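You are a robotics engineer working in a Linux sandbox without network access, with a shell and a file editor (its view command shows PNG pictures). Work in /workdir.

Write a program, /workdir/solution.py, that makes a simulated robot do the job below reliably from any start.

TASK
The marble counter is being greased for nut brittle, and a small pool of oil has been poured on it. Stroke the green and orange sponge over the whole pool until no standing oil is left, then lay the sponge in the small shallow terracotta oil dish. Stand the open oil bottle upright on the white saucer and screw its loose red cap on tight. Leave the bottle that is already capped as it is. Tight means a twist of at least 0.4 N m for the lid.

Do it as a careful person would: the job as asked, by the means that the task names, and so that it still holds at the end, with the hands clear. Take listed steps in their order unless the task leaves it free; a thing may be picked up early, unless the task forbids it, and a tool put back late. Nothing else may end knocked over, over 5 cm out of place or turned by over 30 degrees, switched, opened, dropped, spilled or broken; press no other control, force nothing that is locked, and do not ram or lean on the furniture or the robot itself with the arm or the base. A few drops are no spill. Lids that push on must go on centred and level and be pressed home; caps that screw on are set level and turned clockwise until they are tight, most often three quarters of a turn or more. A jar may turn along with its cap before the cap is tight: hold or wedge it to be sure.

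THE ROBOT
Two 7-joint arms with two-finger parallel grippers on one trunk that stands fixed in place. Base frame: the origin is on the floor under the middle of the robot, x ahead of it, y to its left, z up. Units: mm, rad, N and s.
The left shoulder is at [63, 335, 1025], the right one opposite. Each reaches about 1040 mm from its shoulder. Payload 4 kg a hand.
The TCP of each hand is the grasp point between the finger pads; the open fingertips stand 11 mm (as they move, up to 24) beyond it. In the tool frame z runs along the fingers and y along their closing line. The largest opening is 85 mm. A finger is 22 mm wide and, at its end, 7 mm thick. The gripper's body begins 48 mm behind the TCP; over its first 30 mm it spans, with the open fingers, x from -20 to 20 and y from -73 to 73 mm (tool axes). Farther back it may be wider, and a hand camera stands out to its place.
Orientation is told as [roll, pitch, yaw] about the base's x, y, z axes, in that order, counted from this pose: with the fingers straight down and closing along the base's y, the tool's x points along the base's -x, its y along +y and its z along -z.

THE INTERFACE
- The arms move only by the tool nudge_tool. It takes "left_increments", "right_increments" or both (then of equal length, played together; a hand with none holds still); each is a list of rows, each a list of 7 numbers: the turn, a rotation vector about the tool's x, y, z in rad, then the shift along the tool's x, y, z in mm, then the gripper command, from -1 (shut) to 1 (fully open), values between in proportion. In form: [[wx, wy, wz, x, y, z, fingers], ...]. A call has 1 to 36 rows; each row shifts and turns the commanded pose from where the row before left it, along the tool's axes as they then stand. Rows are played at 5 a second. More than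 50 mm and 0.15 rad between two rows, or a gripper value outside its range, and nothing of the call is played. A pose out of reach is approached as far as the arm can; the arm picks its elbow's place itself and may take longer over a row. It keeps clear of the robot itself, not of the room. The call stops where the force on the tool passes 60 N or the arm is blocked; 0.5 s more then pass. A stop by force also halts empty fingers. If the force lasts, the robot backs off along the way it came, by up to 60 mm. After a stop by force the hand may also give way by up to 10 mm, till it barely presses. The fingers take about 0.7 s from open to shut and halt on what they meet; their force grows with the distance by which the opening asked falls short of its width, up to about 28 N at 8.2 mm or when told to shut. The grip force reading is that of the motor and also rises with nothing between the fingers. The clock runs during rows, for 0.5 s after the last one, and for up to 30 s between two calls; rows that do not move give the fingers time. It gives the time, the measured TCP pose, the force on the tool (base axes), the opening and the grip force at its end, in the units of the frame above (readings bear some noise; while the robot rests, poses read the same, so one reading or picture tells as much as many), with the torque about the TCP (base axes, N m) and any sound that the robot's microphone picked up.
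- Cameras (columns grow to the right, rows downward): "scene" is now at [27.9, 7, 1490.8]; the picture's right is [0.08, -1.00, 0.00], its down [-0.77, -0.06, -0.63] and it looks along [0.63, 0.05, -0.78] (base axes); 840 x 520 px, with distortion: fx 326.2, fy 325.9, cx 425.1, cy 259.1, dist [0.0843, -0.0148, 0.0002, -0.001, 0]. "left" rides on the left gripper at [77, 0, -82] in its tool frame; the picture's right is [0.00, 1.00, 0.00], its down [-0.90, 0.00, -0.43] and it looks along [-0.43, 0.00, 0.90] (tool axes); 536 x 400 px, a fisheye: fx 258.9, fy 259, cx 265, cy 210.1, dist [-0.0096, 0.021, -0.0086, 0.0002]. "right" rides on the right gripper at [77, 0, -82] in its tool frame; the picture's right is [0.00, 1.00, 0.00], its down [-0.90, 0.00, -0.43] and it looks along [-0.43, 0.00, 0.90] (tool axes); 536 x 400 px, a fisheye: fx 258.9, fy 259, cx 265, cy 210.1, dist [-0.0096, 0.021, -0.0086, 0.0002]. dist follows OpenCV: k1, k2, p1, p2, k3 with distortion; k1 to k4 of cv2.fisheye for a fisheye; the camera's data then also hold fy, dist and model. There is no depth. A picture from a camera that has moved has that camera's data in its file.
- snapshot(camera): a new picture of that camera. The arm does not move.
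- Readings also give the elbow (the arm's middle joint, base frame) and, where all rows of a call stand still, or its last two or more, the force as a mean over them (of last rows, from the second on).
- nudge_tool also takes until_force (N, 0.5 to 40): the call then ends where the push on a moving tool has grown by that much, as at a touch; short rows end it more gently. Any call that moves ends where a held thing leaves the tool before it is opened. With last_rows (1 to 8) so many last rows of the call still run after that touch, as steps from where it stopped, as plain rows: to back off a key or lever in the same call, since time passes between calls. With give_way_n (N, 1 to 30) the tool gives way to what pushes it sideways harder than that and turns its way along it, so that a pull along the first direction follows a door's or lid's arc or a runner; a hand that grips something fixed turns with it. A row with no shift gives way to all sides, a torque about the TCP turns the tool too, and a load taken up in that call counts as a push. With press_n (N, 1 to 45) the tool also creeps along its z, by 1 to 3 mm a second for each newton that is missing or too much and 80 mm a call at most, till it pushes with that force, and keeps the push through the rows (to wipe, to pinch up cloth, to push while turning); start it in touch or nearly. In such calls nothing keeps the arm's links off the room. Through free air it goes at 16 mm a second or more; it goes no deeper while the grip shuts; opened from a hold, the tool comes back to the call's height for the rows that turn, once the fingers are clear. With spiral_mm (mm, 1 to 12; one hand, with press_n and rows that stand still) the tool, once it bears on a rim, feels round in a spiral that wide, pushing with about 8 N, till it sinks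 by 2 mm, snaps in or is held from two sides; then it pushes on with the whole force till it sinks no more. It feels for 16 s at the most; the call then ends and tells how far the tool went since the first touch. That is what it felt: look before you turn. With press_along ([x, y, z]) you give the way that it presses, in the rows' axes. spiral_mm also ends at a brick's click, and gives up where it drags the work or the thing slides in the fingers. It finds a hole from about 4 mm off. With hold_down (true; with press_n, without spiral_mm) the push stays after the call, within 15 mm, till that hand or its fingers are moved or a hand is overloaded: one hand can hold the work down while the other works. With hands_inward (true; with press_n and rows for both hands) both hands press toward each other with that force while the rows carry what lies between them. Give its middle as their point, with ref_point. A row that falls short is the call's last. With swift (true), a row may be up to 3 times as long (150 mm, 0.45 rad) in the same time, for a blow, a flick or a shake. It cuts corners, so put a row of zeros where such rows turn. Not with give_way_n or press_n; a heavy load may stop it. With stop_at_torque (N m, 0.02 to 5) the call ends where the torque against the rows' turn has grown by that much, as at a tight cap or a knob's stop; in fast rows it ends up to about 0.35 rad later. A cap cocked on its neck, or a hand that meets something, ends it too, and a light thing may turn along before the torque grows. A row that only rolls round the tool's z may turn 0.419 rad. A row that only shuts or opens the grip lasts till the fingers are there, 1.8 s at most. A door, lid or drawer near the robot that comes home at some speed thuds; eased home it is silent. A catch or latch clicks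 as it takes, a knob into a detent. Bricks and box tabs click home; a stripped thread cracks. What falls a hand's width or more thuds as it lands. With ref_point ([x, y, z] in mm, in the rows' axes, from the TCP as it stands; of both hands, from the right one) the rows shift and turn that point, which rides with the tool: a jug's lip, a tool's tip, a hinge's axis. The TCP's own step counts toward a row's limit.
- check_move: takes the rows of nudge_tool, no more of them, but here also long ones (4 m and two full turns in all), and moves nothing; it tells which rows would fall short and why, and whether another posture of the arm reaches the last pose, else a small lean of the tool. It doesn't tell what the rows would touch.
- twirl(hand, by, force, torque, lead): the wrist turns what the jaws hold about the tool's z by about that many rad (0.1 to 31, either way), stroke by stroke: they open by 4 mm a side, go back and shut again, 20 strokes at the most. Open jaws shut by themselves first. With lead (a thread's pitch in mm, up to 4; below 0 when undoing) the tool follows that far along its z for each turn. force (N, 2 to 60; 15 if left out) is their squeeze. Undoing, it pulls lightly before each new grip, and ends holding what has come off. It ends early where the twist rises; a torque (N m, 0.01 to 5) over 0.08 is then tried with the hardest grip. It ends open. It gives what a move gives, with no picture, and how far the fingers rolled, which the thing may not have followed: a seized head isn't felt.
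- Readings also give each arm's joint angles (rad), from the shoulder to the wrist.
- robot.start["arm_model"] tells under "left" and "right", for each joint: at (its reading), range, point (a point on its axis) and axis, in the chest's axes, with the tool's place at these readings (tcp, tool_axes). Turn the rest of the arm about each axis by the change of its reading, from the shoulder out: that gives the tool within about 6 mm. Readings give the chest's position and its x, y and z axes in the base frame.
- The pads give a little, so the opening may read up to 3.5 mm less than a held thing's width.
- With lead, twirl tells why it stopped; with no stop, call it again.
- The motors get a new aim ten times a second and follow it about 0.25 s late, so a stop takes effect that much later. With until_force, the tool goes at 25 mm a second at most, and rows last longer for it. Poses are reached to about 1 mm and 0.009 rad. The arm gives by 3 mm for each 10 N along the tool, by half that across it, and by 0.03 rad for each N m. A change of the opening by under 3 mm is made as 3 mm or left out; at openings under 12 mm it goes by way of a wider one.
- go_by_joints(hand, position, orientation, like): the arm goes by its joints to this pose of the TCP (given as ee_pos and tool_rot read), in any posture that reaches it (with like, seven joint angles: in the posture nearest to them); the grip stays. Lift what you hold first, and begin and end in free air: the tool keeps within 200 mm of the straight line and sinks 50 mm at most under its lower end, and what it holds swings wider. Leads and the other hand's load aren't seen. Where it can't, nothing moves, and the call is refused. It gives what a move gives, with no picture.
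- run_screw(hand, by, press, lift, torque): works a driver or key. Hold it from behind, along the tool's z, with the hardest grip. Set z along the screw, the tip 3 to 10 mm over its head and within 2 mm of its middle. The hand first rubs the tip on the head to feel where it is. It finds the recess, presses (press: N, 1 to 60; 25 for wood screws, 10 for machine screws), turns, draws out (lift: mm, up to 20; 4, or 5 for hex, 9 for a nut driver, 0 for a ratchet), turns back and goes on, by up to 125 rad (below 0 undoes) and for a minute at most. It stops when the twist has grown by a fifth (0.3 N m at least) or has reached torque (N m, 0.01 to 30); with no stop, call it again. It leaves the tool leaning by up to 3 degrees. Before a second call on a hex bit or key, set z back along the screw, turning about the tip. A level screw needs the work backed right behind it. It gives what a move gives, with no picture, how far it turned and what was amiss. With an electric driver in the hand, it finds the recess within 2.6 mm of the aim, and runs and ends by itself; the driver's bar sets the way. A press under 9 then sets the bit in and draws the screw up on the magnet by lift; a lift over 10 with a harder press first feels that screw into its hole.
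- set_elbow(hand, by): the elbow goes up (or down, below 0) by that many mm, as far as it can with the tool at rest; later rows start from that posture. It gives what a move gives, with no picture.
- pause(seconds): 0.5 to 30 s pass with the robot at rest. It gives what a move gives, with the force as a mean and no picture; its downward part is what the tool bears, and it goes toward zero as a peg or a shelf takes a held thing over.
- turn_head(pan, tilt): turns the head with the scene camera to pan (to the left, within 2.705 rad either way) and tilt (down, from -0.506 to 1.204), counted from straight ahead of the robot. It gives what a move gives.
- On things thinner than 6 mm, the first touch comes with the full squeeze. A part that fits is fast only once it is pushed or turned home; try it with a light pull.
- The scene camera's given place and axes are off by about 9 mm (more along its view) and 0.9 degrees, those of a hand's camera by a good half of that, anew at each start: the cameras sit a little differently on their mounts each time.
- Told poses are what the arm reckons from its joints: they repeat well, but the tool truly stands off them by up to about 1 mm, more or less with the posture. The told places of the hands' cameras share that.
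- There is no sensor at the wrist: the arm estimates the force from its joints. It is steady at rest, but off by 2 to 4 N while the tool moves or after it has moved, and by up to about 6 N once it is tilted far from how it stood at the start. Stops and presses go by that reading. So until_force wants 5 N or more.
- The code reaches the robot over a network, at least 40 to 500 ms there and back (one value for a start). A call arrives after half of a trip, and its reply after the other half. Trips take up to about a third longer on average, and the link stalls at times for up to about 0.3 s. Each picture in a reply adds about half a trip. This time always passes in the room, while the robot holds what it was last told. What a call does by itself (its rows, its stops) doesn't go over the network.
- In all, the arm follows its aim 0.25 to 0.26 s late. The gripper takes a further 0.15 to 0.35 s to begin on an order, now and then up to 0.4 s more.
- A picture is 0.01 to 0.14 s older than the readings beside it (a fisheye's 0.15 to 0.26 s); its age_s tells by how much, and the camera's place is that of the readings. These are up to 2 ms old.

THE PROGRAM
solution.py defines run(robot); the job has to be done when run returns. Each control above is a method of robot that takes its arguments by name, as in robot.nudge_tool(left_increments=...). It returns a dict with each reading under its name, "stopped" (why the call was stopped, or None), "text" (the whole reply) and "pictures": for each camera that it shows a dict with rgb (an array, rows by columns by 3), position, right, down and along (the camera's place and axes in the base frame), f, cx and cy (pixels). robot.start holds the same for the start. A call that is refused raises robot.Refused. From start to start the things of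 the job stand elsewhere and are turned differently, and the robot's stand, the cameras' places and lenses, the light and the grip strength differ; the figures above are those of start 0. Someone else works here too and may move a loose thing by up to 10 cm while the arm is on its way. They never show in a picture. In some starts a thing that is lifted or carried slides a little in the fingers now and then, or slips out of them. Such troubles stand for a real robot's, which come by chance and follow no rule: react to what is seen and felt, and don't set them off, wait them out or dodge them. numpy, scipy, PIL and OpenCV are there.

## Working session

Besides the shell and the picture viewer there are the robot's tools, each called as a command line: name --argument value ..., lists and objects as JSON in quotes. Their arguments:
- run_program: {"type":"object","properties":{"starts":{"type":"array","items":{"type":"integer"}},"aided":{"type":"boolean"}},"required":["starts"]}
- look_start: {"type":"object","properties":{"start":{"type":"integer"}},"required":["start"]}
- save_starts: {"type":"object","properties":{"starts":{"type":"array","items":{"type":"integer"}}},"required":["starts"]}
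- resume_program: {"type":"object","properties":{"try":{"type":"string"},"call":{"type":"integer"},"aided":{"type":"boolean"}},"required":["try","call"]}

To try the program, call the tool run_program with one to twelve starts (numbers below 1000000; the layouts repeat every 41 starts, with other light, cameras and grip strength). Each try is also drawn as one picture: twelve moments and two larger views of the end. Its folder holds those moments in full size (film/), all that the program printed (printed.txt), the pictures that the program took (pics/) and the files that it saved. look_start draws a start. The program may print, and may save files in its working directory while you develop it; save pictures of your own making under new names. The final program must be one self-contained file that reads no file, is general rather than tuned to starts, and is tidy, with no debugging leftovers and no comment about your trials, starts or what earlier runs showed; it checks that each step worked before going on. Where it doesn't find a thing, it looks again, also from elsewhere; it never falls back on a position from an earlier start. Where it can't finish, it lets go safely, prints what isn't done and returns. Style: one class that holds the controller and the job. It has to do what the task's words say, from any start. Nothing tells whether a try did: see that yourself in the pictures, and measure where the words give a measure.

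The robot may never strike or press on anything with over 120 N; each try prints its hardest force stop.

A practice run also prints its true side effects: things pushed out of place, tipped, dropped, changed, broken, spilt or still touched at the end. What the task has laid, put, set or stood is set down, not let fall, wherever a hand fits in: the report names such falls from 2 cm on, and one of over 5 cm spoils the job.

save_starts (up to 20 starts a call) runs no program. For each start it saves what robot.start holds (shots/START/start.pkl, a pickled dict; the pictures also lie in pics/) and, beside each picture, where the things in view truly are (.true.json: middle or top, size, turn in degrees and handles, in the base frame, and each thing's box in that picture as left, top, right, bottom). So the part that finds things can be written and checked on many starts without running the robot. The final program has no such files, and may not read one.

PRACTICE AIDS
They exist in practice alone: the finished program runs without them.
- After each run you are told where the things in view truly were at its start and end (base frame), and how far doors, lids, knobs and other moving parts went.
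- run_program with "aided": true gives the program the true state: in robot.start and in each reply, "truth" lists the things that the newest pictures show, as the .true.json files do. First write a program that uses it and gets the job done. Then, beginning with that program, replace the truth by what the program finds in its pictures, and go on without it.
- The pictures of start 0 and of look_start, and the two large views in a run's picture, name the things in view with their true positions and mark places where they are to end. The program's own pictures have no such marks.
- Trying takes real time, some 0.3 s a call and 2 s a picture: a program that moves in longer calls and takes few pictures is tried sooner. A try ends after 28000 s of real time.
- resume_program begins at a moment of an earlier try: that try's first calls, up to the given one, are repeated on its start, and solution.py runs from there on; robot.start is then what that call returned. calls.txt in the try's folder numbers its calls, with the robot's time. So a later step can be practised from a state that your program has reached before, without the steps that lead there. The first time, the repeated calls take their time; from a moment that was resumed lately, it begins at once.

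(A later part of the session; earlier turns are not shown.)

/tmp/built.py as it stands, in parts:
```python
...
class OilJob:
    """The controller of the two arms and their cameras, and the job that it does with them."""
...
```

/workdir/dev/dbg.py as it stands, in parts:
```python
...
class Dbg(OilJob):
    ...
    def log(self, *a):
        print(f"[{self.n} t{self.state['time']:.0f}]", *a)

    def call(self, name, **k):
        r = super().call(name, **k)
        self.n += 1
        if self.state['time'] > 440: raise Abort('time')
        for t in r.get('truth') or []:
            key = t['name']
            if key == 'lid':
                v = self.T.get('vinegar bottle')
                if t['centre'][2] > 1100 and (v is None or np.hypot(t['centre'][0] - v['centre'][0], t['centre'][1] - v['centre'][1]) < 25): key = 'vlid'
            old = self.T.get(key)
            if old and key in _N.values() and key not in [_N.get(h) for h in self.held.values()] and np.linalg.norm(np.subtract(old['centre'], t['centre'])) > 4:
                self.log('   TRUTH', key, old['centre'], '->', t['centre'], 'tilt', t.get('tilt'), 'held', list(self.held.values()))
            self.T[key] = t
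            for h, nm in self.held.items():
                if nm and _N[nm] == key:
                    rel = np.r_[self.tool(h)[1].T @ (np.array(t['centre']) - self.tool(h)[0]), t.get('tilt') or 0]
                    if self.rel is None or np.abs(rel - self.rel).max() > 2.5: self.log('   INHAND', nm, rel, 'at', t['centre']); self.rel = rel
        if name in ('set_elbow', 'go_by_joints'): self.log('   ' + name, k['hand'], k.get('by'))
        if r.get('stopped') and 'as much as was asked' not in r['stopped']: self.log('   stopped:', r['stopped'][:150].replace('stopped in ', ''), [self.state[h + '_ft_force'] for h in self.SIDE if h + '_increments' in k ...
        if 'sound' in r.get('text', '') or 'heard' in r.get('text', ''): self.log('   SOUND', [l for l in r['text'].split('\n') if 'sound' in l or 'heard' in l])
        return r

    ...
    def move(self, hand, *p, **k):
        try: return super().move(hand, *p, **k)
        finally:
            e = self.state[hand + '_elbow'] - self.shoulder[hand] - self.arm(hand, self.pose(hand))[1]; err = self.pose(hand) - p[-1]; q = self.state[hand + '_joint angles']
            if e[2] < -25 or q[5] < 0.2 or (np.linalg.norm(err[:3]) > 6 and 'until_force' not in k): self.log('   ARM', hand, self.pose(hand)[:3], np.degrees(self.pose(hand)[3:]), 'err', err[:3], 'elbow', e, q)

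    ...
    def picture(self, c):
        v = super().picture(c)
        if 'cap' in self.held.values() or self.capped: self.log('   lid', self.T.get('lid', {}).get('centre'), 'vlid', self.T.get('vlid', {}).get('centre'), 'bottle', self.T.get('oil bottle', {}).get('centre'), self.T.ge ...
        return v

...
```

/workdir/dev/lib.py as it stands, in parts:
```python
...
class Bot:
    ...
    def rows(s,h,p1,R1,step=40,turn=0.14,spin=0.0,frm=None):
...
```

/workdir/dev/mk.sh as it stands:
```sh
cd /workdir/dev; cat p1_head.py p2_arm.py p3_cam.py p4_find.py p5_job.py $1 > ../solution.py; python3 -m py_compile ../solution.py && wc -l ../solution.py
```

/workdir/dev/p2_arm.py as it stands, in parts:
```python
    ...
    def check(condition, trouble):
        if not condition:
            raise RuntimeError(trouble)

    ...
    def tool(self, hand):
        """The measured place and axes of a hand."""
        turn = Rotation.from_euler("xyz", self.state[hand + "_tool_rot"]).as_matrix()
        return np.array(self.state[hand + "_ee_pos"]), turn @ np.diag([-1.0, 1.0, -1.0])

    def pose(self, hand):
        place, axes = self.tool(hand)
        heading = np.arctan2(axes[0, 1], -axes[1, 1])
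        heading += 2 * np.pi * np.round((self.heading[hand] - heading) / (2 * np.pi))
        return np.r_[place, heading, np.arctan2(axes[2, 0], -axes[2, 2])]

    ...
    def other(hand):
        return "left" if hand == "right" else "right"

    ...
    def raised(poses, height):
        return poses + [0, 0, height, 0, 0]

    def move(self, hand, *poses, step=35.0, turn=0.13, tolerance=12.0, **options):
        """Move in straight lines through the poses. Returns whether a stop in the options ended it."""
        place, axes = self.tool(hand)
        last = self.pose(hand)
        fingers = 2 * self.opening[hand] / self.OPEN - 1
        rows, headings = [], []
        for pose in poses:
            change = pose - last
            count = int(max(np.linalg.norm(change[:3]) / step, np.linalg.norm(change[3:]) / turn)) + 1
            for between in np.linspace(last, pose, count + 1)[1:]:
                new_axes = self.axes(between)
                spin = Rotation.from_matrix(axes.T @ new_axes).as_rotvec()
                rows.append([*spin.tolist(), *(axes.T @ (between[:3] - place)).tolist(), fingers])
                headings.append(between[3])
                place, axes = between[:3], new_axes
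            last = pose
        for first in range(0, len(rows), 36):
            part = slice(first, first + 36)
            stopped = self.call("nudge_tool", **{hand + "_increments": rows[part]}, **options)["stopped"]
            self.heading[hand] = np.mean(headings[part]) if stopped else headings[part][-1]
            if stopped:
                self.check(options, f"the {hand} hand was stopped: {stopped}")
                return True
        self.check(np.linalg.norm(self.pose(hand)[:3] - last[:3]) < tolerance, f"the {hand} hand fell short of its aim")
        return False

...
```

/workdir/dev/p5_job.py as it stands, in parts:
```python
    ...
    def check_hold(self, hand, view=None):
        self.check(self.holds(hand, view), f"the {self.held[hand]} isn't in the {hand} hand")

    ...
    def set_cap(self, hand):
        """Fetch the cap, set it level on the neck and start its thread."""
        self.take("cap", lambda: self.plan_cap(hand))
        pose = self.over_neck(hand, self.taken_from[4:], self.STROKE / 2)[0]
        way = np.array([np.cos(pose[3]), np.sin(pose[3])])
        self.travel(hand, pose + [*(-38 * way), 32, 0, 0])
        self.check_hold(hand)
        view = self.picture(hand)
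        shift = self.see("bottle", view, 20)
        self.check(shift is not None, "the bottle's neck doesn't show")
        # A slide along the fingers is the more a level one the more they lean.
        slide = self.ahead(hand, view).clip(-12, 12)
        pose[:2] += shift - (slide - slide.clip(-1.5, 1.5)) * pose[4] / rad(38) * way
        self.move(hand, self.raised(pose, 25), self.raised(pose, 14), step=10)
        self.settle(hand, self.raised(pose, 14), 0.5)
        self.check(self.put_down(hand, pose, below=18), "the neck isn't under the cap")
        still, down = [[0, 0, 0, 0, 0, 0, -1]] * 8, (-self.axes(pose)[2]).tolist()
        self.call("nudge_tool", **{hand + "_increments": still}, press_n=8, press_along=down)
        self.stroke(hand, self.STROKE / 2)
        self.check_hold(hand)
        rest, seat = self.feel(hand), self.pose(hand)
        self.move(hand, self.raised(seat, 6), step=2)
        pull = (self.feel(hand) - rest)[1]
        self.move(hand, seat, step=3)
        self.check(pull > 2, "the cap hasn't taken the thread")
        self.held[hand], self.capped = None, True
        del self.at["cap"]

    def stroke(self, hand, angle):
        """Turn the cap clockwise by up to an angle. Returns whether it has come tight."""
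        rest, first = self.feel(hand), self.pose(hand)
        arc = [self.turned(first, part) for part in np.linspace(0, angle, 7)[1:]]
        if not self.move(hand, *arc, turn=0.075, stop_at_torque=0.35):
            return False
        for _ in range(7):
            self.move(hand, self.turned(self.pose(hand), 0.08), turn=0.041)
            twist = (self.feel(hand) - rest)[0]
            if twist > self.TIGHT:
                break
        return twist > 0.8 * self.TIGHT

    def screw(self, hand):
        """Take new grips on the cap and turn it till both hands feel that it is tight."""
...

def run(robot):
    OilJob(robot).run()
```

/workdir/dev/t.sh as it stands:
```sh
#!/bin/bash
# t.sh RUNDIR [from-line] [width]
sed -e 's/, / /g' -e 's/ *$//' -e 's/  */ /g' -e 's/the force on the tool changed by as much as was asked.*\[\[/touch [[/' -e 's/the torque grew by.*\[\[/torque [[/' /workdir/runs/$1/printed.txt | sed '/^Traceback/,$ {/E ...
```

```bash
cd /workdir; for s in 2 3 4 5 6 7 8 9 10 11 12 13; do echo "== $s"; dev/t.sh 018_start$s 1 150 | awk '/While/{exit} {print}' | grep "TRUTH\|ARM\|SEARCH\|None.*score\|parked\|set_elbow\|go_by\|SOUND\|INHAND bottle\|put_down [bc]\|oil cells [1-9]\|False" | cut -c1-140; done
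```

```text
== 2
[5 t11] find pool ['s'] [395.4 123.2] err None score [0.94]
[30 t62] ARM right [ 439.5 83.1 1092.8] [74.7 5.1] err [-0.1 1. 0.6] elbow [ 91.9 -56.7 -32.7] [0.419 0.707 -0.953 0.927 0.548 1.641 0.161]
[33 t66] set_elbow right 52.72387453207648
[40 t82] find pool 8 [396.8 111.8] err None score [0.95 0.98 0.97 0.98 0.96 0.97 0.97 0.98]
[83 t161] INHAND bottle [-64. 0.1 51.6 0. ] at [896.0 113.0 1047.0]
[84 t170] INHAND bottle [-70. 0.9 55.2 0. ] at [429.0 13.0 1089.0]
[90 t179] put_down bottle True [ 0.4 -0.6 13.2]
[91 t181] TRUTH oil bottle [383.0 -45.0 1042.0] -> [382.0 -46.0 1034.0] tilt 0 held [None None]
[124 t237] put_down cap True [-0. 0.4 10.7]
== 3
[5 t12] find pool ['s'] [447. 50.2] err None score [0.95]
[5 t12] find cap ['s'] [ 727.9 -114.2] err None score [0.85]
[17 t38] ARM left [ 492. -4.8 1091.9] [-75. -0.1] err [0.1 0.7 0.3] elbow [ 78.1 65. -31.3] [0.307 0.726 -0.927 0.873 0.571 1.749 0.328]
[20 t42] set_elbow left 51.05850666020547
[40 t87] find pool 8 [447.8 62.1] err None score [0.93 0.98 0.97 0.9 0.95 0.98 0.97 0.95]
[73 t158] ARM right [ 743.4 -100.3 1153.4] [70.2 65.6] err [-0.5 1.7 0.7] elbow [ 12.1 -124.5 -50.4] [-0.431 0.897 -0.96 1.011 -0.377 0.934 
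[76 t162] ARM right [ 761.3 -54.5 1131.3] [70.3 66.1] err [ 0.6 -0.9 1. ] elbow [ 19.1 -119. -49. ] [-0.33 0.948 -0.934 0.974 -0.365 0.864 1
[79 t166] ARM right [ 773.1 -20.4 1114.6] [69.8 65.9] err [0.4 0.7 0.2] elbow [ 23.7 -113.9 -48.1] [-0.251 0.983 -0.908 0.937 -0.353 0.822 1
[80 t167] ARM right [ 775.4 -16.2 1112.1] [69.9 66.1] err [ 0.9 -0.2 0.1] elbow [ 22.8 -113.7 -48.1] [-0.244 0.988 -0.908 0.935 -0.351 0.81 
[82 t171] INHAND bottle [-76.1 0.2 32.9 1. ] at [774.0 -17.0 1047.0]
[82 t171] ARM right [ 774.4 -16.5 1129.9] [70. 66.2] err [0. 0. 0.] elbow [ 24.6 -108.2 -45.7] [-0.234 0.972 -0.901 0.899 -0.351 0.848 1.246
[83 t174] set_elbow right 65.69629301769919
[89 t189] put_down bottle True [0.4 0.6 1.2]
[124 t254] put_down cap True [-0.4 -0.1 1.3]
[149 t312] ARM left [ 383.7 -105.8 1150. ] [-26.3 18.2] err [-6.6 -3.2 0.8] elbow [-16.1 -10.1 -0. ] [1.175 0.353 0.241 1.148 0.068 1.372 -0
[163 t338] go_by_joints left None
== 4
[5 t11] find pool ['s'] [396.2 31.2] err None score [0.97]
[17 t35] ARM left [ 443.8 -20.3 1091.4] [-74.9 0.1] err [-0.4 -0.7 -0.2] elbow [ 86.9 63.9 -29.9] [0.321 0.654 -0.932 1.011 0.51 1.684 0.232
[20 t39] set_elbow left 50.17238924269668
[31 t63] ARM right [ 445. 7.1 1091. ] [75. -0.1] err [ 0.8 -0.3 -0.6] elbow [ 95.8 -70.3 -35.6] [0.265 0.661 -1.007 1.04 0.545 1.691 0.22]
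[34 t67] set_elbow right 54.929537201652465
[41 t83] find pool 8 [397.7 12. ] err None score [0.98 0.98 0.98 0.99 0.98 0.98 0.99 0.99]
[85 t164] INHAND bottle [-79. -1.1 24.6 0. ] at [939.0 53.0 1047.0]
[88 t177] ARM right [ 352.7 -308.5 1061.1] [85.4 60.3] err [ 0.5 0.7 -0.4] elbow [-104.5 -157.8 -61.5] [1.492 -0.646 1.848 2.012 -0.41 1.269
[92 t183] put_down bottle True [ 0. -0.5 -0.1]
[98 t196] set_elbow right 80.27342953802759
[100 t204] go_by_joints right None
[129 t255] put_down cap True [-0.3 -0.9 1.5]
== 5
[5 t11] find pool ['s'] [345.1 13.8] err None score [0.91]
[20 t39] ARM left [ 406.4 -12.7 1092. ] [45. 0.5] err [ 0.2 -0.4 0.4] elbow [ -80.7 -148.8 -63.1] [-1.78 -0.689 -1.789 1.147 -0.681 1.758 -1
[23 t43] set_elbow left 83.06534269615895
[27 t52] ARM left [ 330. 400. 1242.1] [-50.2 19.8] err [0. 0. 2.1] elbow [-32.3 227.2 -54.7] [-1.843 0.539 -2.164 1.372 0.265 1.772 0.644]
[28 t59] go_by_joints left None
[29 t62] ARM right [ 318.9 -44.4 1145.3] [14.8 29.8] err [ 0.1 -1.4 -0.7] elbow [-127. 97.3 -26. ] [-0.44 -0.353 -1.101 1.742 -0.103 1.084 -
[32 t66] ARM right [ 400.1 -9. 1091.5] [74.6 0.1] err [ 0.2 -0.3 -0.1] elbow [121.9 -77.7 -44.3] [0.147 0.613 -1.19 1.22 0.562 1.651 0.091]
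[35 t70] set_elbow right 64.05004627838275
[42 t84] find pool 8 [346.8 10.8] err None score [0.96 0.97 0.98 0.97 0.98 0.99 0.98 0.97]
[86 t164] INHAND bottle [-67.1 0.3 49.5 1. ] at [862.0 49.0 1047.0]
[93 t181] put_down bottle True [ 0.7 -0.2 -0.1]
[126 t236] put_down cap True [-0.1 0. 10.4]
== 6
[5 t11] find pool ['s'] [446.6 119.6] err None score [0.95]
[5 t11] find cap ['s'] [728.2 -44.7] err None score [0.77]
[39 t71] find pool 8 [447.3 111.7] err None score [0.95 0.97 0.97 0.98 0.95 0.98 0.96 0.97]
[67 t124] TRUTH polishing pad [580.0 135.0 963.0] -> [579.0 134.0 968.0] tilt None held [None None]
[72 t138] ARM left [ 705.9 191.8 1153.9] [-64.9 66.1] err [-0.5 -1.1 1.2] elbow [ 25.1 216.3 -156.3] [-0.777 1.11 -1.606 1.237 0.349 0.853 0
[75 t140] ARM left [ 725.9 144.9 1129.2] [-64.8 66.1] err [ 0.4 -0.2 -1.1] elbow [ 34.5 209.7 -150.7] [-0.675 1.126 -1.543 1.236 0.37 0.759 
[78 t143] ARM left [ 740.1 113.3 1114.9] [-65.4 66.1] err [0. 0.5 0.5] elbow [ 40.3 201.1 -146. ] [-0.595 1.143 -1.506 1.203 0.382 0.726 0.8
[79 t144] ARM left [ 742.3 107. 1111.6] [-64.9 65.7] err [-0.1 -0.9 -0.4] elbow [ 40.7 199.8 -142.7] [-0.583 1.136 -1.491 1.208 0.387 0.707 
[81 t148] INHAND bottle [-76.3 -1.5 32.7 0. ] at [743.0 110.0 1047.0]
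[81 t148] ARM left [ 742.2 107.7 1130. ] [-64.9 65.6] err [-0.1 0.4 0.4] elbow [ 44. 194.8 -138.2] [-0.576 1.112 -1.497 1.173 0.375 0.74 0.8
[82 t153] set_elbow left 158.17028283465902
[88 t166] put_down bottle True [ 0.2 -0.3 -0.7]
[123 t220] put_down cap True [ 0.6 0. 10.2]
[128 t230] ARM left [ 418.7 -41. 1161.7] [-108.4 18.1] err [ 1.5 0.8 -6.1] elbow [12. 13.5 -1.7] [0.529 0.424 -0.164 1.004 -0.23 1.611 1.194
== 7
[5 t11] find pool ['s'] [438. 17.] err None score [0.95]
[5 t11] find cap ['s'] [ 711.2 -147.2] err None score [0.82]
[30 t61] ARM right [ 486.3 -2.7 1090.7] [74.5 -0. ] err [-0.5 0.2 -0.9] elbow [ 74.4 -65. -27.5] [0.293 0.688 -0.874 0.925 0.51 1.712 0.34]
[39 t78] find pool 8 [447.6 12.8] err None score [0.93 0.97 0.97 0.98 0.94 0.98 0.98 0.99]
[68 t134] put_down sponge False [ 1. 0.8 -8.2]
== 8
[5 t11] find pool ['s'] [455. 21.2] err None score [0.97]
[5 t11] find cap ['s'] [ 727.1 -142.8] err None score [0.89]
[39 t81] parked right [16.9 66.8 14.1] [0.309 -0.197 0.716 1.422 -0.208 1.763 1.223]
[39 t81] find pool 8 [448. 10.2] err None score [0.94 0.97 0.96 0.97 0.94 0.96 0.97 0.86]
[59 t123] ARM right [ 568.4 -80.9 1025.9] [ 9.9 25. ] err [0.1 0.6 0.9] elbow [-53.9 130.7 -36.3] [1.262 0.534 1.14 1.6 -0.555 0.897 0.145]
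[62 t128] set_elbow right 56.283554907374764
[83 t161] INHAND bottle [-75.3 0.2 33.6 1. ] at [805.0 -50.0 1047.0]
[87 t174] find saucer ['l'] None err None score [0.54]
[88 t178] SEARCH saucer
[96 t192] put_down bottle True [ 0.3 -0.1 0.5]
[102 t207] go_by_joints right None
[106 t220] ARM right [ 385.4 -273.3 1193.3] [85.3 59.8] err [ 0.5 0.4 -0.2] elbow [ -64.5 -230.1 -90.9] [1.51 -0.702 1.408 1.731 -0.344 1.34
[116 t234] set_elbow right 109.84580757861818
[117 t238] ARM right [ 710.4 -169.9 1057.6] [70. 12.6] err [-3.9 -0.9 1.9] elbow [ 25.5 -63.6 -36. ] [3.06 -0.991 2.054 0.487 0.726 1.726 0.
[120 t241] ARM right [ 716. -163.5 1001.9] [70.1 12.4] err [-0.4 -0.2 -0. ] elbow [ 33.3 -85.9 -49. ] [3.007 -1.031 2.046 0.651 0.733 1.588 
[123 t244] ARM right [ 719.6 -156.4 963.6] [70.1 12. ] err [ 0.5 -0.2 -0.2] elbow [ 34.9 -96.1 -54.6] [2.997 -1.066 2.051 0.731 0.756 1.504 
[124 t245] ARM right [ 719.4 -155.3 957.9] [70.1 12. ] err [-0.2 -0.3 -0. ] elbow [ 35.5 -98.7 -56. ] [2.993 -1.072 2.051 0.745 0.759 1.491 
[126 t249] ARM right [ 719. -154.9 976. ] [70.1 11.5] err [-0.7 0.4 -0.9] elbow [ 34.8 -90. -51.9] [3.019 -1.063 2.047 0.681 0.761 1.55 0.73
[127 t252] set_elbow right 71.9226600975694
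[132 t263] put_down cap True [-0. 0.1 1.6]
== 9
[5 t11] find pool ['s'] [382.3 73.5] err None score [0.96]
[17 t33] ARM left [ 434.3 17.2 1092.1] [-74.8 0. ] err [ 0.2 -0.8 0.5] elbow [100.5 77. -35.6] [0.169 0.614 -1.065 1.143 0.531 1.655 0.211]
[20 t36] set_elbow left 56.194730792524524
[31 t60] ARM right [ 433.9 44.7 1091.7] [75. -0.2] err [-0.2 -0.3 0.1] elbow [ 91.5 -59.4 -32.1] [0.386 0.689 -0.96 0.962 0.557 1.716 0.176]
[34 t63] set_elbow right 52.53473442322502
[41 t78] find pool 8 [397.8 62.9] err None score [0.96 0.95 0.96 0.97 0.96 0.95 0.94 0.97]
[84 t157] INHAND bottle [-70.3 -0.2 45. 0. ] at [912.0 132.0 1047.0]
[85 t166] INHAND bottle [-73.3 0.1 46.3 0. ] at [404.0 -84.0 1078.0]
[91 t174] put_down bottle True [-0.4 -0.1 3.7]
[126 t231] put_down cap True [-0.3 -0.4 9.1]
== 10
[5 t11] find pool ['s'] [466.9 84.1] err None score [0.95]
[5 t11] find cap ['s'] [756.8 -78.5] err None score [0.89]
[39 t75] find pool 8 [447.2 61.5] err None score [0.93 0.97 0.95 0.97 0.97 0.97 0.97 0.97]
[57 t113] ARM right [ 528.2 -6.1 1025.6] [140. 14.9] err [0.2 0.2 0.6] elbow [ 72.4 -87.5 -46.5] [0.145 0.899 -1.004 0.85 0.464 1.676 1.581]
[60 t116] set_elbow right 66.69412849966943
[83 t150] INHAND bottle [-76. -0.1 33.1 0. ] at [739.0 123.0 1047.0]
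[89 t165] put_down bottle True [-0.2 0.7 -0.7]
[97 t181] ARM right [ 466.9 -196.1 1018.4] [90.1 80.1] err [ 0.4 -1.3 0. ] elbow [ -44.7 -106.6 -26.4] [-0.773 0.819 -0.569 1.859 -0.941 1.3
[101 t188] ARM right [ 466.1 -142.1 1008.1] [90.1 80.1] err [-0.3 0.1 -0.7] elbow [ -35.6 -122.7 -31.4] [-0.689 0.834 -0.613 1.927 -1.03 1.1
[104 t190] ARM right [ 466.8 -103.6 1002.1] [90.1 80.1] err [0.3 0.2 0.1] elbow [ -25.6 -133. -34.9] [-0.623 0.85 -0.644 1.957 -1.103 1.087 
[105 t191] ARM right [ 465.9 -98.4 1001. ] [89.9 79.6] err [-0.6 -0.5 0. ] elbow [ -23.3 -133.9 -35.1] [-0.614 0.846 -0.649 1.963 -1.112 1.0
[124 t222] put_down cap True [0. 0.5 1.2]
== 11
[5 t11] find pool ['s'] [343.4 74.2] err None score [0.95]
[30 t58] ARM right [ 386.9 59.9 1090.4] [74.9 0.1] err [ 0.1 -0.5 -1.2] elbow [127.6 -58.8 -49.3] [0.367 0.709 -1.175 1.058 0.649 1.724 -0.0
[33 t61] set_elbow right 69.41165224028737
[40 t77] find pool 8 [346.9 62.6] err None score [0.94 0.97 0.97 0.99 0.96 0.99 0.98 0.99]
[57 t113] ARM left [ 423.1 76. 1024.4] [-170. 0.6] err [-0.1 -0.1 -0.6] elbow [ 88.2 90.9 -29.6] [-0.019 0.531 -1.011 1.48 0.442 1.382 1.955
[67 t131] put_down sponge False [ 0.5 -0.5 -9.9]
== 12
[5 t11] find pool ['s'] [399.5 119. ] err None score [0.91]
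[30 t59] ARM right [ 450.9 79.1 1091.3] [75.2 5.3] err [ 0.3 0.9 -0.9] elbow [ 83.4 -56.5 -29.5] [0.421 0.702 -0.897 0.913 0.513 1.63 0.215]
[39 t77] find pool 8 [397.4 112.4] err None score [0.97 0.98 0.98 0.98 0.98 0.98 0.98 0.99]
[74 t144] ARM left [ 853.7 150.1 1159.5] [-30.1 62.9] err [ 0.2 -1.3 2.1] elbow [ 23.1 106. -32.5] [-0.295 0.759 -0.808 1.122 0.267 0.372 0.
[77 t148] ARM left [ 893.7 128.1 1131.9] [-29.8 62.8] err [-0. -0.3 -0.5] elbow [ 21.6 95.1 -30.1] [-0.187 0.864 -0.744 0.977 0.291 0.389 0.
[80 t151] ARM left [ 923.1 110.8 1114.5] [-29.8 63.3] err [-0.1 -0.2 -0.2] elbow [ 21.2 85.9 -29.8] [-0.119 0.951 -0.724 0.846 0.302 0.41 0.
[81 t152] ARM left [ 927.4 107.9 1112.1] [-30.3 62.8] err [-0.5 -0.4 0.1] elbow [ 20.9 83.1 -30.3] [-0.105 0.97 -0.726 0.805 0.304 0.442 0.3
[83 t155] INHAND bottle [-73.7 -0.7 39.5 0. ] at [929.0 108.0 1046.0]
[83 t155] ARM left [ 927.4 108.1 1129.6] [-30.2 62.8] err [ 0. -0.3 -0.8] elbow [ 20.5 78.7 -28.3] [-0.094 0.96 -0.726 0.761 0.298 0.489 0.3
[85 t166] ARM left [ 350.5 -49.3 1160.6] [-80.2 62.8] err [-0.7 1.4 -1.4] elbow [135.7 160.8 -57.6] [-0.871 0.541 -1.812 2.051 -0.3 0.295 0.
[89 t172] ARM left [ 350.5 -51. 1142.6] [-79.8 62.8] err [-0.3 0.5 -0.4] elbow [139.5 162.7 -60.9] [-0.827 0.559 -1.775 2.094 -0.293 0.223 0
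[90 t175] ARM left [ 351.1 -52.1 1117.7] [-79.7 62.9] err [ 0.3 -0.6 12.7] elbow [145.6 170.3 -70.7] [-0.759 0.6 -1.714 2.149 -0.272 0.138 0
[90 t175] put_down bottle True [ 0.3 -0.6 0.7]
[92 t179] ARM left [ 335. 36.4 1163. ] [-80.2 62.9] err [-0.2 0.9 -0.1] elbow [125.3 235.1 -83.3] [-1.227 0.668 -2.028 2.131 -0.227 0.449 0.
[95 t184] set_elbow left 103.2910443038736
[110 t211] ARM left [ 643.7 -35.8 1053.6] [-30.2 14.7] err [-0.6 -0.6 -1.3] elbow [-33.4 -88.9 -34.6] [-2.347 -0.887 -2.178 0.668 -0.785 1.5
[113 t214] ARM left [ 655.7 -41.3 1001.3] [-29.8 15.3] err [-0. 0.2 -0.4] elbow [ -40.7 -100.8 -42.1] [-2.314 -0.934 -2.169 0.778 -0.813 1.4
[116 t217] ARM left [663.3 -45.8 963.6] [-29.8 14.7] err [-0. 0.2 -0.5] elbow [ -44.1 -102.7 -45. ] [-2.313 -0.986 -2.175 0.799 -0.836 1.372
[117 t218] ARM left [664.6 -46.7 958.4] [-30.2 15. ] err [-0.1 0.1 0.1] elbow [ -43.7 -100.8 -42.3] [-2.321 -0.981 -2.21 0.813 -0.82 1.347 0
[119 t222] ARM left [665. -47.2 976.7] [-30.2 15. ] err [ 0.5 -0.4 0.1] elbow [-40.8 -96. -40.6] [-2.334 -0.97 -2.203 0.764 -0.817 1.393 0.3
[120 t224] set_elbow left 60.55129775428691
[125 t235] put_down cap True [ 0.1 0.1 10.4]
== 13
[5 t11] find pool ['s'] [409.5 73.9] err None score [0.96]
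[17 t35] ARM left [ 467.6 22.3 1091.7] [-75.2 0. ] err [0.3 0.1 0.1] elbow [ 79.8 71.8 -28.4] [0.216 0.628 -0.918 1.049 0.485 1.667 0.333]
[30 t61] ARM right [ 467.9 48.8 1090.9] [74.9 -0.1] err [ 0.6 -0.4 -0.7] elbow [ 95.8 -60.5 -41.1] [0.389 0.791 -1.068 0.822 0.696 1.803 0.1
[33 t64] set_elbow right 61.48433304521268
[40 t80] find pool 8 [397.4 61.6] err None score [0.95 0.97 0.97 0.98 0.96 0.97 0.97 0.88]
[84 t163] INHAND bottle [-76.4 0.8 32.8 0. ] at [959.0 61.0 1047.0]
[91 t181] put_down bottle True [-0.3 -0.7 0.5]
[125 t238] put_down cap True [-0.3 -0.2 10.3]
[130 t248] ARM left [ 402.1 -75.1 1162. ] [-108.7 18.5] err [ 1.9 0.3 -5.7] elbow [30.3 27.7 -4.4] [0.487 0.468 -0.398 0.963 -0.11 1.59 1.05
```

```bash
cd /workdir; for s in 7 11; do echo "== $s"; dev/t.sh 018_start$s 1 150 | awk '/find dish \[.[lr].\]/{f=1} /plan bottle/{exit} f'; done; dev/t.sh 018_start2 1 150 | grep -B3 -A2 "put_down bottle"; grep -h "touch\|as much" runs/018_start*/printed.txt | head -0; for s in 2 3 4 5 6 7 8 9 10 11 12 13; do dev/t.sh 018_start$s 1 150 | grep "find saucer \[.[lr].\]" | cut -d' ' -f5-; done; dev/t.sh 018_start8 1 150 | awk '/put_down cap/{f=1} f' | grep -v "lid" | cut -c1-120
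```

```text
== 7
[62 t124] find dish ['r'] [676.5 54.8] err [ 0.5 -0.2] score [1.15]
[68 t134] INHAND sponge [-0.4 -0.6 14. 0. ] at [677.0 56.0 963.0]
[68 t134] put_down sponge False [ 1. 0.8 -8.2]
While laying the sponge in the dish: the dish isn't under the sponge.
[71 t137] INHAND sponge [-1.9 -0.8 17.1 0. ] at [677.0 56.0 966.0]
[72 t141] INHAND sponge [-3.9 -0.5 20.7 0. ] at [556.0 -126.0 963.0]
[73 t144] INHAND sponge [-2.3 -0.9 17.1 0. ] at [556.0 -126.0 946.0]
[73 t144] put_down sponge True [ 0.4 0.4 -1. ]
[76 t152] plan sponge right [ 553.2 -131.9 961.5] [74.1 30. ] 204
[80 t158] find sponge ['r'] [ 556.9 -127.1 1.3] err [ 0.9 -0.1] score [5.7]
[83 t162] find sponge ['r'] [ 556.7 -127.3 1.3] err [ 0.7 -0.3] score [5.8]
[86 t166] grip right 44.0 -> 46.0 F 6.3 [ 555.9 -133.9 963.5]
[87 t168] INHAND sponge [-3.4 -0.2 23.4 0. ] at [558.0 -124.0 957.0]
[92 t174] find dish ['r'] [676.5 54.6] err [ 0.5 -0.4] score [1.16]
[97 t183] INHAND sponge [-1.3 -0.4 19.7 0. ] at [677.0 56.0 966.0]
[97 t183] put_down sponge True [0.1 0.2 0.1]
[101 t188] find sponge ['r'] [678.4 54.9 1. ] err [ 1.4 -1.1] score [8.02]
== 11
[62 t123] find dish ['l'] [478.5 111.4] err [-1.5 0.4] score [0.83]
[67 t131] INHAND sponge [ 1.9 -0.2 14.1 0. ] at [478.0 109.0 961.0]
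[67 t131] put_down sponge False [ 0.5 -0.5 -9.9]
While laying the sponge in the dish: the dish isn't under the sponge.
[69 t132] ahead sponge -5.0
[70 t133] INHAND sponge [ 0.9 -0.1 18.8 0. ] at [477.0 108.0 965.0]
[71 t137] INHAND sponge [ 1.3 -0.2 24.2 0. ] at [478.0 -8.0 961.0]
[72 t140] INHAND sponge [ 1.1 0.7 21.6 0. ] at [478.0 -9.0 946.0]
[72 t140] put_down sponge True [ 0.1 -0.1 1. ]
[75 t148] plan sponge left [476.1 -7.6 963. ] [8.7 0. ] 216
[79 t154] find sponge ['l'] [479.2 -7.9 0.2] err [1.2 0.1] score [6.63]
[82 t157] find sponge ['l'] [480.1 -8. 0.2] err [2.1 0. ] score [10.03]
[85 t162] grip left 44.0 -> 45.6 F 6.6 [480. -8.7 965.5]
[86 t163] INHAND sponge [-2. 0.2 23.4 0. ] at [478.0 -9.0 958.0]
[91 t169] find dish ['l'] [478.3 111.3] err [-1.7 0.3] score [0.88]
[97 t178] INHAND sponge [-2. 0.4 16.1 0. ] at [478.0 108.0 964.0]
[97 t178] put_down sponge True [-0.1 0.1 -4.9]
[98 t180] TRUTH polishing pad [478.0 108.0 964.0] -> [478.0 107.0 968.0] tilt None held [None None]
[101 t184] find sponge ['l'] [478.1 106.5 1.4] err [ 0.1 -0.5] score [7.0]
[83 t161] INHAND bottle [-64. 0.1 51.6 0. ] at [896.0 113.0 1047.0]
[84 t170] INHAND bottle [-70. 0.9 55.2 0. ] at [429.0 13.0 1089.0]
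[88 t175] find saucer ['r'] [381.7 -47. ] err [-1.3 -2. ] score [0.76]
[90 t179] put_down bottle True [ 0.4 -0.6 13.2]
[91 t181] TRUTH oil bottle [383.0 -45.0 1042.0] -> [382.0 -46.0 1034.0] tilt 0 held [None None]
[94 t184] find bottle ['l'] [381.4 -46.5] err [-0.6 -0.5] score [1.06]
['r'] [381.7 -47. ] err [-1.3 -2. ] score [0.76]
['l'] [ 385.5 -104.9] err [0.5 4.1] score [0.73]
['r'] [ 365.6 -147.4] err [ 0.6 -2.4] score [0.72]
['r'] [ 347.3 -138.3] err [-0.7 -2.3] score [0.71]
['r'] [415.4 -45.8] err [ 0.4 -0.8] score [0.86]
['l'] [ 406.6 -134.6] err [-0.4 2.4] score [0.7]
['l'] None err None score [0.54]
['l'] [ 393. -151.6] err [2. 1.4] score [0.58]
['r'] [ 373.2 -109.8] err [ 1.2 -1.8] score [0.73]
['l'] [466. -96.6] err [-1. 1.4] score [0.72]
['l'] [314.7 -91.7] err [-0.3 3.3] score [0.67]
['r'] [350.5 -52.4] err [ 0.5 -2.4] score [0.7]
['r'] [398.3 -81.4] err [ 0.3 -2.4] score [0.75]
[132 t263] put_down cap True [-0. 0.1 1.6]
[134 t267] feel 0.23 (0.02 0.43) pull 0.1 (8.2) [ 397.1 -157.7 1152.5] hd 1.92
[136 t271] feel 0.17 (0.08 0.26) pull 1.0 (10.2) [ 394.3 -157.1 1152.3] hd 1.07
[138 t274] feel 0.14 (-0.01 0.28) pull 0.4 (-5.9) [ 394.4 -157.4 1153. ] hd 1.07
While screwing the cap on: the cap hasn't taken the thread.
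[140 t276] TRUTH oil bottle [396.0 -153.0 1035.0] -> [396.0 -154.0 1041.0] tilt 1 held [None 'cap']
[141 t280] TRUTH oil bottle [396.0 -154.0 1041.0] -> [394.0 -149.0 1034.0] tilt 0 held [None 'cap']
[141 t280] INHAND cap [-30.5 -97.9 -12.3 0. ] at [394.0 -149.0 1130.0]
[141 t280] stopped: row 11 (right hand): the held thing left the tool; the commanded pose is now the measured one [[-0.4
[141 t280] ARM right [ 494.5 -172. 1123.9] [58.8 11.6] err [-225.2 -16.7 145. ] elbow [ 45.4 -99.3 -21.7] [2.58 -0.408 1
While putting back: the right hand was stopped: stopped in row 11 (right hand): the held thing left the tool; the comman
[142 t288] INHAND cap [-12.9 -97.6 -99.7 0. ] at [394.0 -149.0 1130.0]
[143 t296] INHAND cap [ 3.3 -99.5 -175.4 0. ] at [394.0 -149.0 1130.0]
[143 t296] ARM right [ 495.3 -172.8 957.2] [58.9 11.6] err [ 0.8 -0.8 16.3] elbow [ 51.8 -129.2 -34.5] [2.625 -0.55 2.05
[143 t296] put_down cap True [ 0.8 -0.8 -1.7]
[144 t298] TRUTH oil bottle [394.0 -149.0 1034.0] -> [388.0 -148.0 1034.0] tilt 0 held [None None]
[145 t300] TRUTH oil bottle [388.0 -148.0 1034.0] -> [395.0 -149.0 1034.0] tilt 0 held [None None]
[145 t300] ARM right [ 483.2 -188.9 1056.1] [58.9 11.7] err [-5.1 5.1 1.4] elbow [ 44.4 -113.6 -24. ] [2.464 -0.419 1.90
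[149 t314] go_by_joints right None
[150 t319] plan bottle left [ 395.7 -154.4 1001. ] [-90. 80.] 119
[153 t328] ARM right [ 385.2 -273.7 1192.9] [85.2 60.2] err [-0.1 0.5 -0.6] elbow [ -64.7 -230.3 -90.6] [1.508 -0.703 1.
[155 t329] find bottle ['r'] None err None score [0.23]
[156 t330] SEARCH bottle
[158 t338] set_elbow right 110.84766690404876
[160 t345] go_by_joints right None
[162 t347] find bottle ['s'] None err None score [0.14]
[166 t356] find bottle ['l'] None err None score [0.0]
[170 t364] find bottle ['r'] None err None score [0.26]
[170 t364] find bottle ['l' 'r'] None err None score [0.0 0.31]
[174 t376] find bottle ['l'] None err None score [0.0]
[174 t376] find bottle ['r' 'l'] None err None score [0.31 0.0]
[178 t384] find bottle ['r'] None err None score [0.0]
[178 t384] find bottle ['l' 'r'] None err None score [0.02 0.33]
[182 t394] find bottle ['l'] None err None score [0.15]
[182 t394] find bottle ['r' 'l'] None err None score [0.33 0.0]
[183 t397] ARM right [ 551.6 -288. 1229.6] [60.1 49.7] err [ 0.6 -0.3 -0.4] elbow [ -25.7 -125.4 -27.3] [1.854 -0.433 1.
[186 t401] find bottle ['r'] None err None score [0.02]
[186 t401] find bottle ['l' 'r'] None err None score [0.0 0.32]
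[190 t414] find bottle ['l'] None err None score [0.0]
[190 t414] find bottle ['r' 'l'] None err None score [0.0 0.33]
[194 t424] find bottle ['r'] None err None score [0.0]
[194 t424] find bottle ['l' 'r'] None err None score [0.33 0.18]
While screwing the cap on: the bottle is nowhere to be seen.
 if self.troubles > 2 or self.state['time'] > 350: raise Abort('troubles')
<run_path>.Abort: troubles
```

```bash
cd /workdir; for s in 2 3 4 5 6 7 8 9 10 11 12 13; do echo "== $s"; dev/t.sh 018_start$s 1 150 | awk '/plan cap/{f=1} /While screw|feel/{if(f)exit} f' | grep "plan\|find\|INHAND\|ahead\|put_down\|lid" | sed 's/^\[[0-9]* t[0-9]*\] //; s/vlid.*bottle/b/' | grep -v "^lid\|find cap" | tr '\n' ';' | cut -c1-420; echo; done
```

```text
== 2
plan cap left [665. -45.1 958.3] [-30. 15.] 154;INHAND cap [-0.1 0.2 21.6 0. ] at [669.0 -51.0 956.0];find bottle ['l'] [381.3 -46.5] err [-0.7 -0.5] score [0.81];ahead cap 0.0;put_down cap True [-0. 0.4 10.7];

== 3
plan cap left [715.8 -94. 959. ] [-30. 24.] 133;INHAND cap [-2.1 -0.1 22.5 0. ] at [720.0 -99.0 956.0];find bottle ['l'] [ 388.7 -107.5] err [0.7 0.5] score [0.86];ahead cap 0.5;INHAND cap [-2.8 0.4 21.5 4. ] at [388.0 -108.0 1144.0];put_down cap True [-0.4 -0.1 1.3];

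== 4
plan cap right [ 669.1 -150. 957.1] [0. 6.] 171;INHAND cap [ 1.5 -0.4 20.7 1. ] at [670.0 -151.0 956.0];find bottle ['r'] [ 367. -145.9] err [ 0. -0.9] score [0.82];ahead cap 3.0;put_down cap True [-0.3 -0.9 1.5];

== 5
plan cap right [ 622.6 -142.2 956. ] [0. 0.] 184;INHAND cap [-0.6 0.2 17.9 0. ] at [620.0 -152.0 956.0];find bottle ['r'] [ 350.8 -142. ] err [-0.2 -3. ] score [0.78];ahead cap 0.5;put_down cap True [-0.1 0. 10.4];

== 6
plan cap left [716. -45.7 958.6] [-20. 18.] 140;INHAND cap [-1.1 -1.2 21.7 0. ] at [719.0 -51.0 956.0];find bottle ['l'] [417.2 -46.1] err [ 0.2 -1.1] score [0.85];ahead cap 1.5;put_down cap True [ 0.6 0. 10.2];

== 7
plan cap right [ 717.4 -149.3 957.9] [10. 12.] 160;INHAND cap [-0.2 -0. 20.9 0. ] at [720.0 -150.0 956.0];find bottle ['r'] [ 408.7 -135.7] err [0.7 0.3] score [0.77];ahead cap 2.0;put_down cap True [-0.6 -0.4 10.6];

== 8
plan cap right [ 721.4 -149.5 957.9] [70. 12.] 122;INHAND cap [ 1. 0.3 21.6 0. ] at [721.0 -150.0 955.0];find bottle ['r'] [ 395.7 -154.4] err [ 0.7 -0.4] score [0.76];ahead cap 2.5;put_down cap True [-0. 0.1 1.6];

== 9
plan cap right [666.9 -97.4 957.5] [10. 9.] 172;INHAND cap [ 0.4 -0. 19.3 0. ] at [670.0 -99.0 957.0];find bottle ['r'] [ 372.6 -106.1] err [0.6 0.9] score [0.83];ahead cap 1.5;put_down cap True [-0.3 -0.4 9.1];

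== 10
plan cap left [710.9 -94.5 959.2] [-30. 30.] 132;INHAND cap [-2.9 -0.1 23.9 0. ] at [720.0 -102.0 956.0];find bottle ['l'] [465.6 -96.8] err [-0.4 0.2] score [0.82];ahead cap 0.5;put_down cap True [0. 0.5 1.2];

== 11
plan cap right [621.5 -94.9 956.6] [0. 3.] 179;INHAND cap [ 1.5 0.1 18.3 0. ] at [620.0 -99.0 957.0];find bottle ['r'] [315.3 -93.5] err [-0.7 1.5] score [0.8];ahead cap 4.0;put_down cap True [0.2 0.1 9.8];

== 12
plan cap left [666.7 -48.1 958.3] [-30. 15.] 154;INHAND cap [ 1. -0.7 21.7 0. ] at [671.0 -50.0 956.0];find bottle ['l'] [351.3 -53.6] err [-0.7 -0.6] score [0.83];ahead cap 1.5;put_down cap True [ 0.1 0.1 10.4];

== 13
plan cap left [668.2 -94.7 958.6] [-30. 18.] 144;INHAND cap [ 0.1 0.6 22.1 1. ] at [670.0 -100.0 956.0];find bottle ['l'] [400. -79.8] err [1. 0.2] score [0.82];ahead cap 1.5;put_down cap True [-0.3 -0.2 10.3];
```

```bash
cd /workdir; cat dev/x1.py | head -30; dev/t.sh 018_start11 1 150 | grep -A1 "ahead cap" | head -4; sed -n 148,158p runs/018_start11/calls.txt; dev/t.sh 018_start6 1 150 | grep -A1 "ahead cap" | head -2
```

```text
np.set_printoptions(precision=2, suppress=True, linewidth=220)
import pickle
class X(OilJob):
    rec = []
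    def call(self, name, **k):
        r = super().call(name, **k)
        self.rec.append((name, k, {a: b for a, b in r.items() if a != 'pictures'}))
        return r
    def show(self, h, tag=''):
        p = self.pose(h); print(tag, 't%.0f' % self.state['time'], p[:3].round(), np.degrees(p[3:]).round(), 'q', np.array(self.state[h + '_joint angles']), 'elbow', np.round(self.state[h + '_elbow']), flush=True)
    def go(self, h, p, n=1):
        p = np.r_[p[:3], rad(p[3:])]
        for q in np.linspace(self.pose(h), p, n + 1)[1:]:
            try: self.move(h, q, step=40)
            except RuntimeError as e: print(e)
            self.show(h)
    def run(self):
        h = 'left'
        self.show(h)
        self.go(h, [330, 400, 1240, -50, 20])
        self.go(h, [412, -62, 1060, -130, 80], 4)
        r = self.call('set_elbow', hand=h, by=400); print(r['text'][:200]); self.show(h, 'up')
        self.go(h, [380, -62, 1060, -130, 80])
        self.go(h, [349, -40, 1060, -90, 80], 2)
        self.go(h, [330, 400, 1240, -50, 20], 2)
        self.go(h, [700, 200, 1250, -15, 63])
        self.go(h, [800, 60, 1250, -15, 63])
        self.go(h, [365, -146, 1200, -55, 63], 2)
[150 t273] ahead cap 4.0
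[154 t279] put_down cap True [0.2 0.1 9.8]
--
[195 t356] ahead cap 5.0
148 272.0 s nudge_tool
149 273.2 s pause
150 273.3 s snapshot
151 275.4 s nudge_tool
152 276.2 s nudge_tool
153 277.1 s nudge_tool
154 278.6 s nudge_tool
155 280.8 s nudge_tool
156 282.0 s pause
157 285.1 s nudge_tool
158 286.3 s pause
[119 t215] ahead cap 1.5
[123 t220] put_down cap True [ 0.6 0. 10.2]
```

```bash
cd /workdir/dev; python3 - <<'E'
s=open('p5_job.py').read()
old=s[s.index('        still, down = [[0, 0, 0, 0, 0, 0, -1]] * 8'):s.index('        self.held[hand], self.capped = None, True')]
new='''        self.start_thread(hand)
'''
s=s.replace(old,new)
old='''    def stroke(self, hand, angle):'''
new='''    def start_thread(self, hand):
        """Feel the cap down over the neck's rim, give it a first turn and try it with a light pull."""
        still, down = [[0, 0, 0, 0, 0, 0, -1]] * 8, (-self.tool(hand)[1][2]).tolist()
        self.call("nudge_tool", **{hand + "_increments": still}, press_n=9, press_along=down, spiral_mm=5)
        self.stroke(hand, self.STROKE / 2)
        self.check_hold(hand)
        self.move(hand, self.raised(self.pose(hand), 4), step=2)
        fast = self.move(hand, self.raised(self.pose(hand), 22), step=2, until_force=12)
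        self.check(fast, "the cap hasn't taken the thread")

    def stroke(self, hand, angle):'''
s=s.replace(old,new)
open('p5_job.py','w').write(s)
s=open('p2_arm.py').read()
old=s[s.index("                new_axes = self.axes(between)"):s.index("            last = pose\n")]
new='''                spin = Rotation.from_matrix(axes.T @ self.axes(between)).as_rotvec()
                spin *= 0.148 / max(0.148, np.linalg.norm(spin))
                rows.append([*spin.tolist(), *(axes.T @ (between[:3] - place)).tolist(), fingers])
                headings.append(between[3])
                place, axes = between[:3], axes @ Rotation.from_rotvec(spin).as_matrix()
'''
s=s.replace(old,new); open('p2_arm.py','w').write(s)
d=open('dbg.py').read()
d=d.replace("        if name in ('set_elbow'","        if 'spiral_mm' in k: self.log('   SPIRAL', [l for l in r['text'].split('\\n') if 'spiral' in l or 'touch' in l or 'sank' in l], [(self.pose(h)[:3], self.state[h + '_ft_force']) for h in self.SIDE if h + '_increments' in k])\n        if name in ('set_elbow'")
open('dbg.py','w').write(d)
open('x2.py','w').write(d[:d.index('def run(robot):')]+'''
def run(robot):
    import traceback
    robot.start.setdefault('chest position', [0, 0, 1024.7])
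    robot.start.setdefault('arm_model', {h: {'point': [None, np.array([63, s * 335, 0.])]} for h, s in OilJob.SIDE.items()})
    j = Dbg(robot)
    hand = min(j.SIDE, key=j.width); o = j.other(hand)
    j.heading = {h: 0 for h in j.SIDE}; j.heading[o] = -j.SIDE[o] * 1.6
    j.opening = {h: 0 for h in j.SIDE}; j.held[hand] = 'cap'
    j.at = {'bottle': j.pose(o)[:2], 'mortar': np.array([900., 0]), 'dish': np.array([600., 130])}; j.floor['bottle'] = 935
    call = j.call
    def c(name, **k):
        r = call(name, **k)
        if 'spiral_mm' in k: print(r['text'])
        if name == 'nudge_tool': j.log(j.pose(hand)[:3], [j.state[h + '_ft_force'] for h in (hand, o)], r['stopped'] and r['stopped'][:60])
        return r
    j.call = c
    try:
        j.start_thread(hand)
        j.picture(hand)
        j.held[hand], j.capped = None, True
        j.screw(hand)
        j.picture(hand)
    except Exception:
        traceback.print_exc(file=__import__('sys').stdout)
    print(' ' * 3000)
''')
E
sh mk.sh x2.py
```

```text
1283 ../solution.py
```

resume_program --try "018_start11" --call 154 --aided true

```text
start 11: the program ran to its end; ended at 343 s after 28 calls; force stops 0; side effects: oil bottle is still touched; oil bottle/cap is still touched; picture: runs/019_start11/film.png
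truly, at the start (base frame, mm): polishing pad middle [477.0, -8.0, 946.0]; board oil dish middle [480.0, 111.0, 941.0], turned 19.0 degrees; oil bottle middle [685.0, -20.0, 1029.0], turned -26.0 degrees; saucer middle [315.0, -95.0, 938.0], turned -90.0 degrees; hob front left knob middle [390.0, 210.0, 950.0], turned to 0.0 degrees (shut 0.0, open 160.0); hob back left knob middle [510.0, 210.0, 950.0], turned to 0.0 degrees (shut 0.0, open 160.0); curtain ring middle [232.0, 171.0, 870.0], slid to 0.0 (shut 0.0, open 160.0); curtain ring middle [232.0, 262.0, 870.0], slid to 0.0 (shut 0.0, open 241.0); curtain ring middle [232.0, 35.0, 870.0], slid to 0.0 (shut 0.0, open 80.0); hob back right knob middle [630.0, 210.0, 950.0], turned to 0.0 degrees (shut 0.0, open 160.0); lid middle [737.0, 86.0, 1123.0], turned -80.0 degrees; lid middle [620.0, -100.0, 938.0], turned -90.0 degrees
truly, at the end (base frame, mm): polishing pad middle [478.0, 107.0, 968.0]; board oil dish middle [480.0, 111.0, 941.0], turned 19.0 degrees; oil bottle middle [316.0, -96.0, 1041.0], turned -23.0 degrees; saucer middle [315.0, -95.0, 938.0], turned -90.0 degrees; lid middle [316.0, -95.0, 1136.0], turned 97.0 degrees; curtain ring middle [232.0, 35.0, 870.0], slid to 0.0 (shut 0.0, open 80.0); curtain ring middle [232.0, 171.0, 870.0], slid to 0.0 (shut 0.0, open 160.0); hob front left knob middle [390.0, 210.0, 950.0], turned to 0.0 degrees (shut 0.0, open 160.0); hob back left knob middle [510.0, 210.0, 950.0], turned to 0.0 degrees (shut 0.0, open 160.0); curtain ring middle [232.0, 262.0, 870.0], slid to 0.0 (shut 0.0, open 241.0); hob back right knob middle [630.0, 210.0, 950.0], turned to 0.0 degrees (shut 0.0, open 160.0)
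truly, parts that move: hob front left knob turns from 0 (shut) to 160 (open) degrees: 0 at the start, 0 to 0 on the way, 0 at the end; hob back left knob turns from 0 (shut) to 160 (open) degrees: 0 at the start, 0 to 0 on the way, 0 at the end; curtain ring slides from 0 (shut) to 160 (open) mm: 0 at the start, 0 to 0 on the way, 0 at the end; curtain ring slides from 0 (shut) to 241 (open) mm: 0 at the start, 0 to 0 on the way, 0 at the end; curtain ring slides from 0 (shut) to 80 (open) mm: 0 at the start, 0 to 0 on the way, 0 at the end; hob back right knob turns from 0 (shut) to 160 (open) degrees: 0 at the start, 0 to 0 on the way, 0 at the end; curtain ring slides from 0 (shut) to 321 (open) mm: 0 at the start, 0 to 0 on the way, 0 at the end; hob front right knob turns from 0 (shut) to 160 (open) degrees: 0 at the start, 0 to 0 on the way, 0 at the end
```

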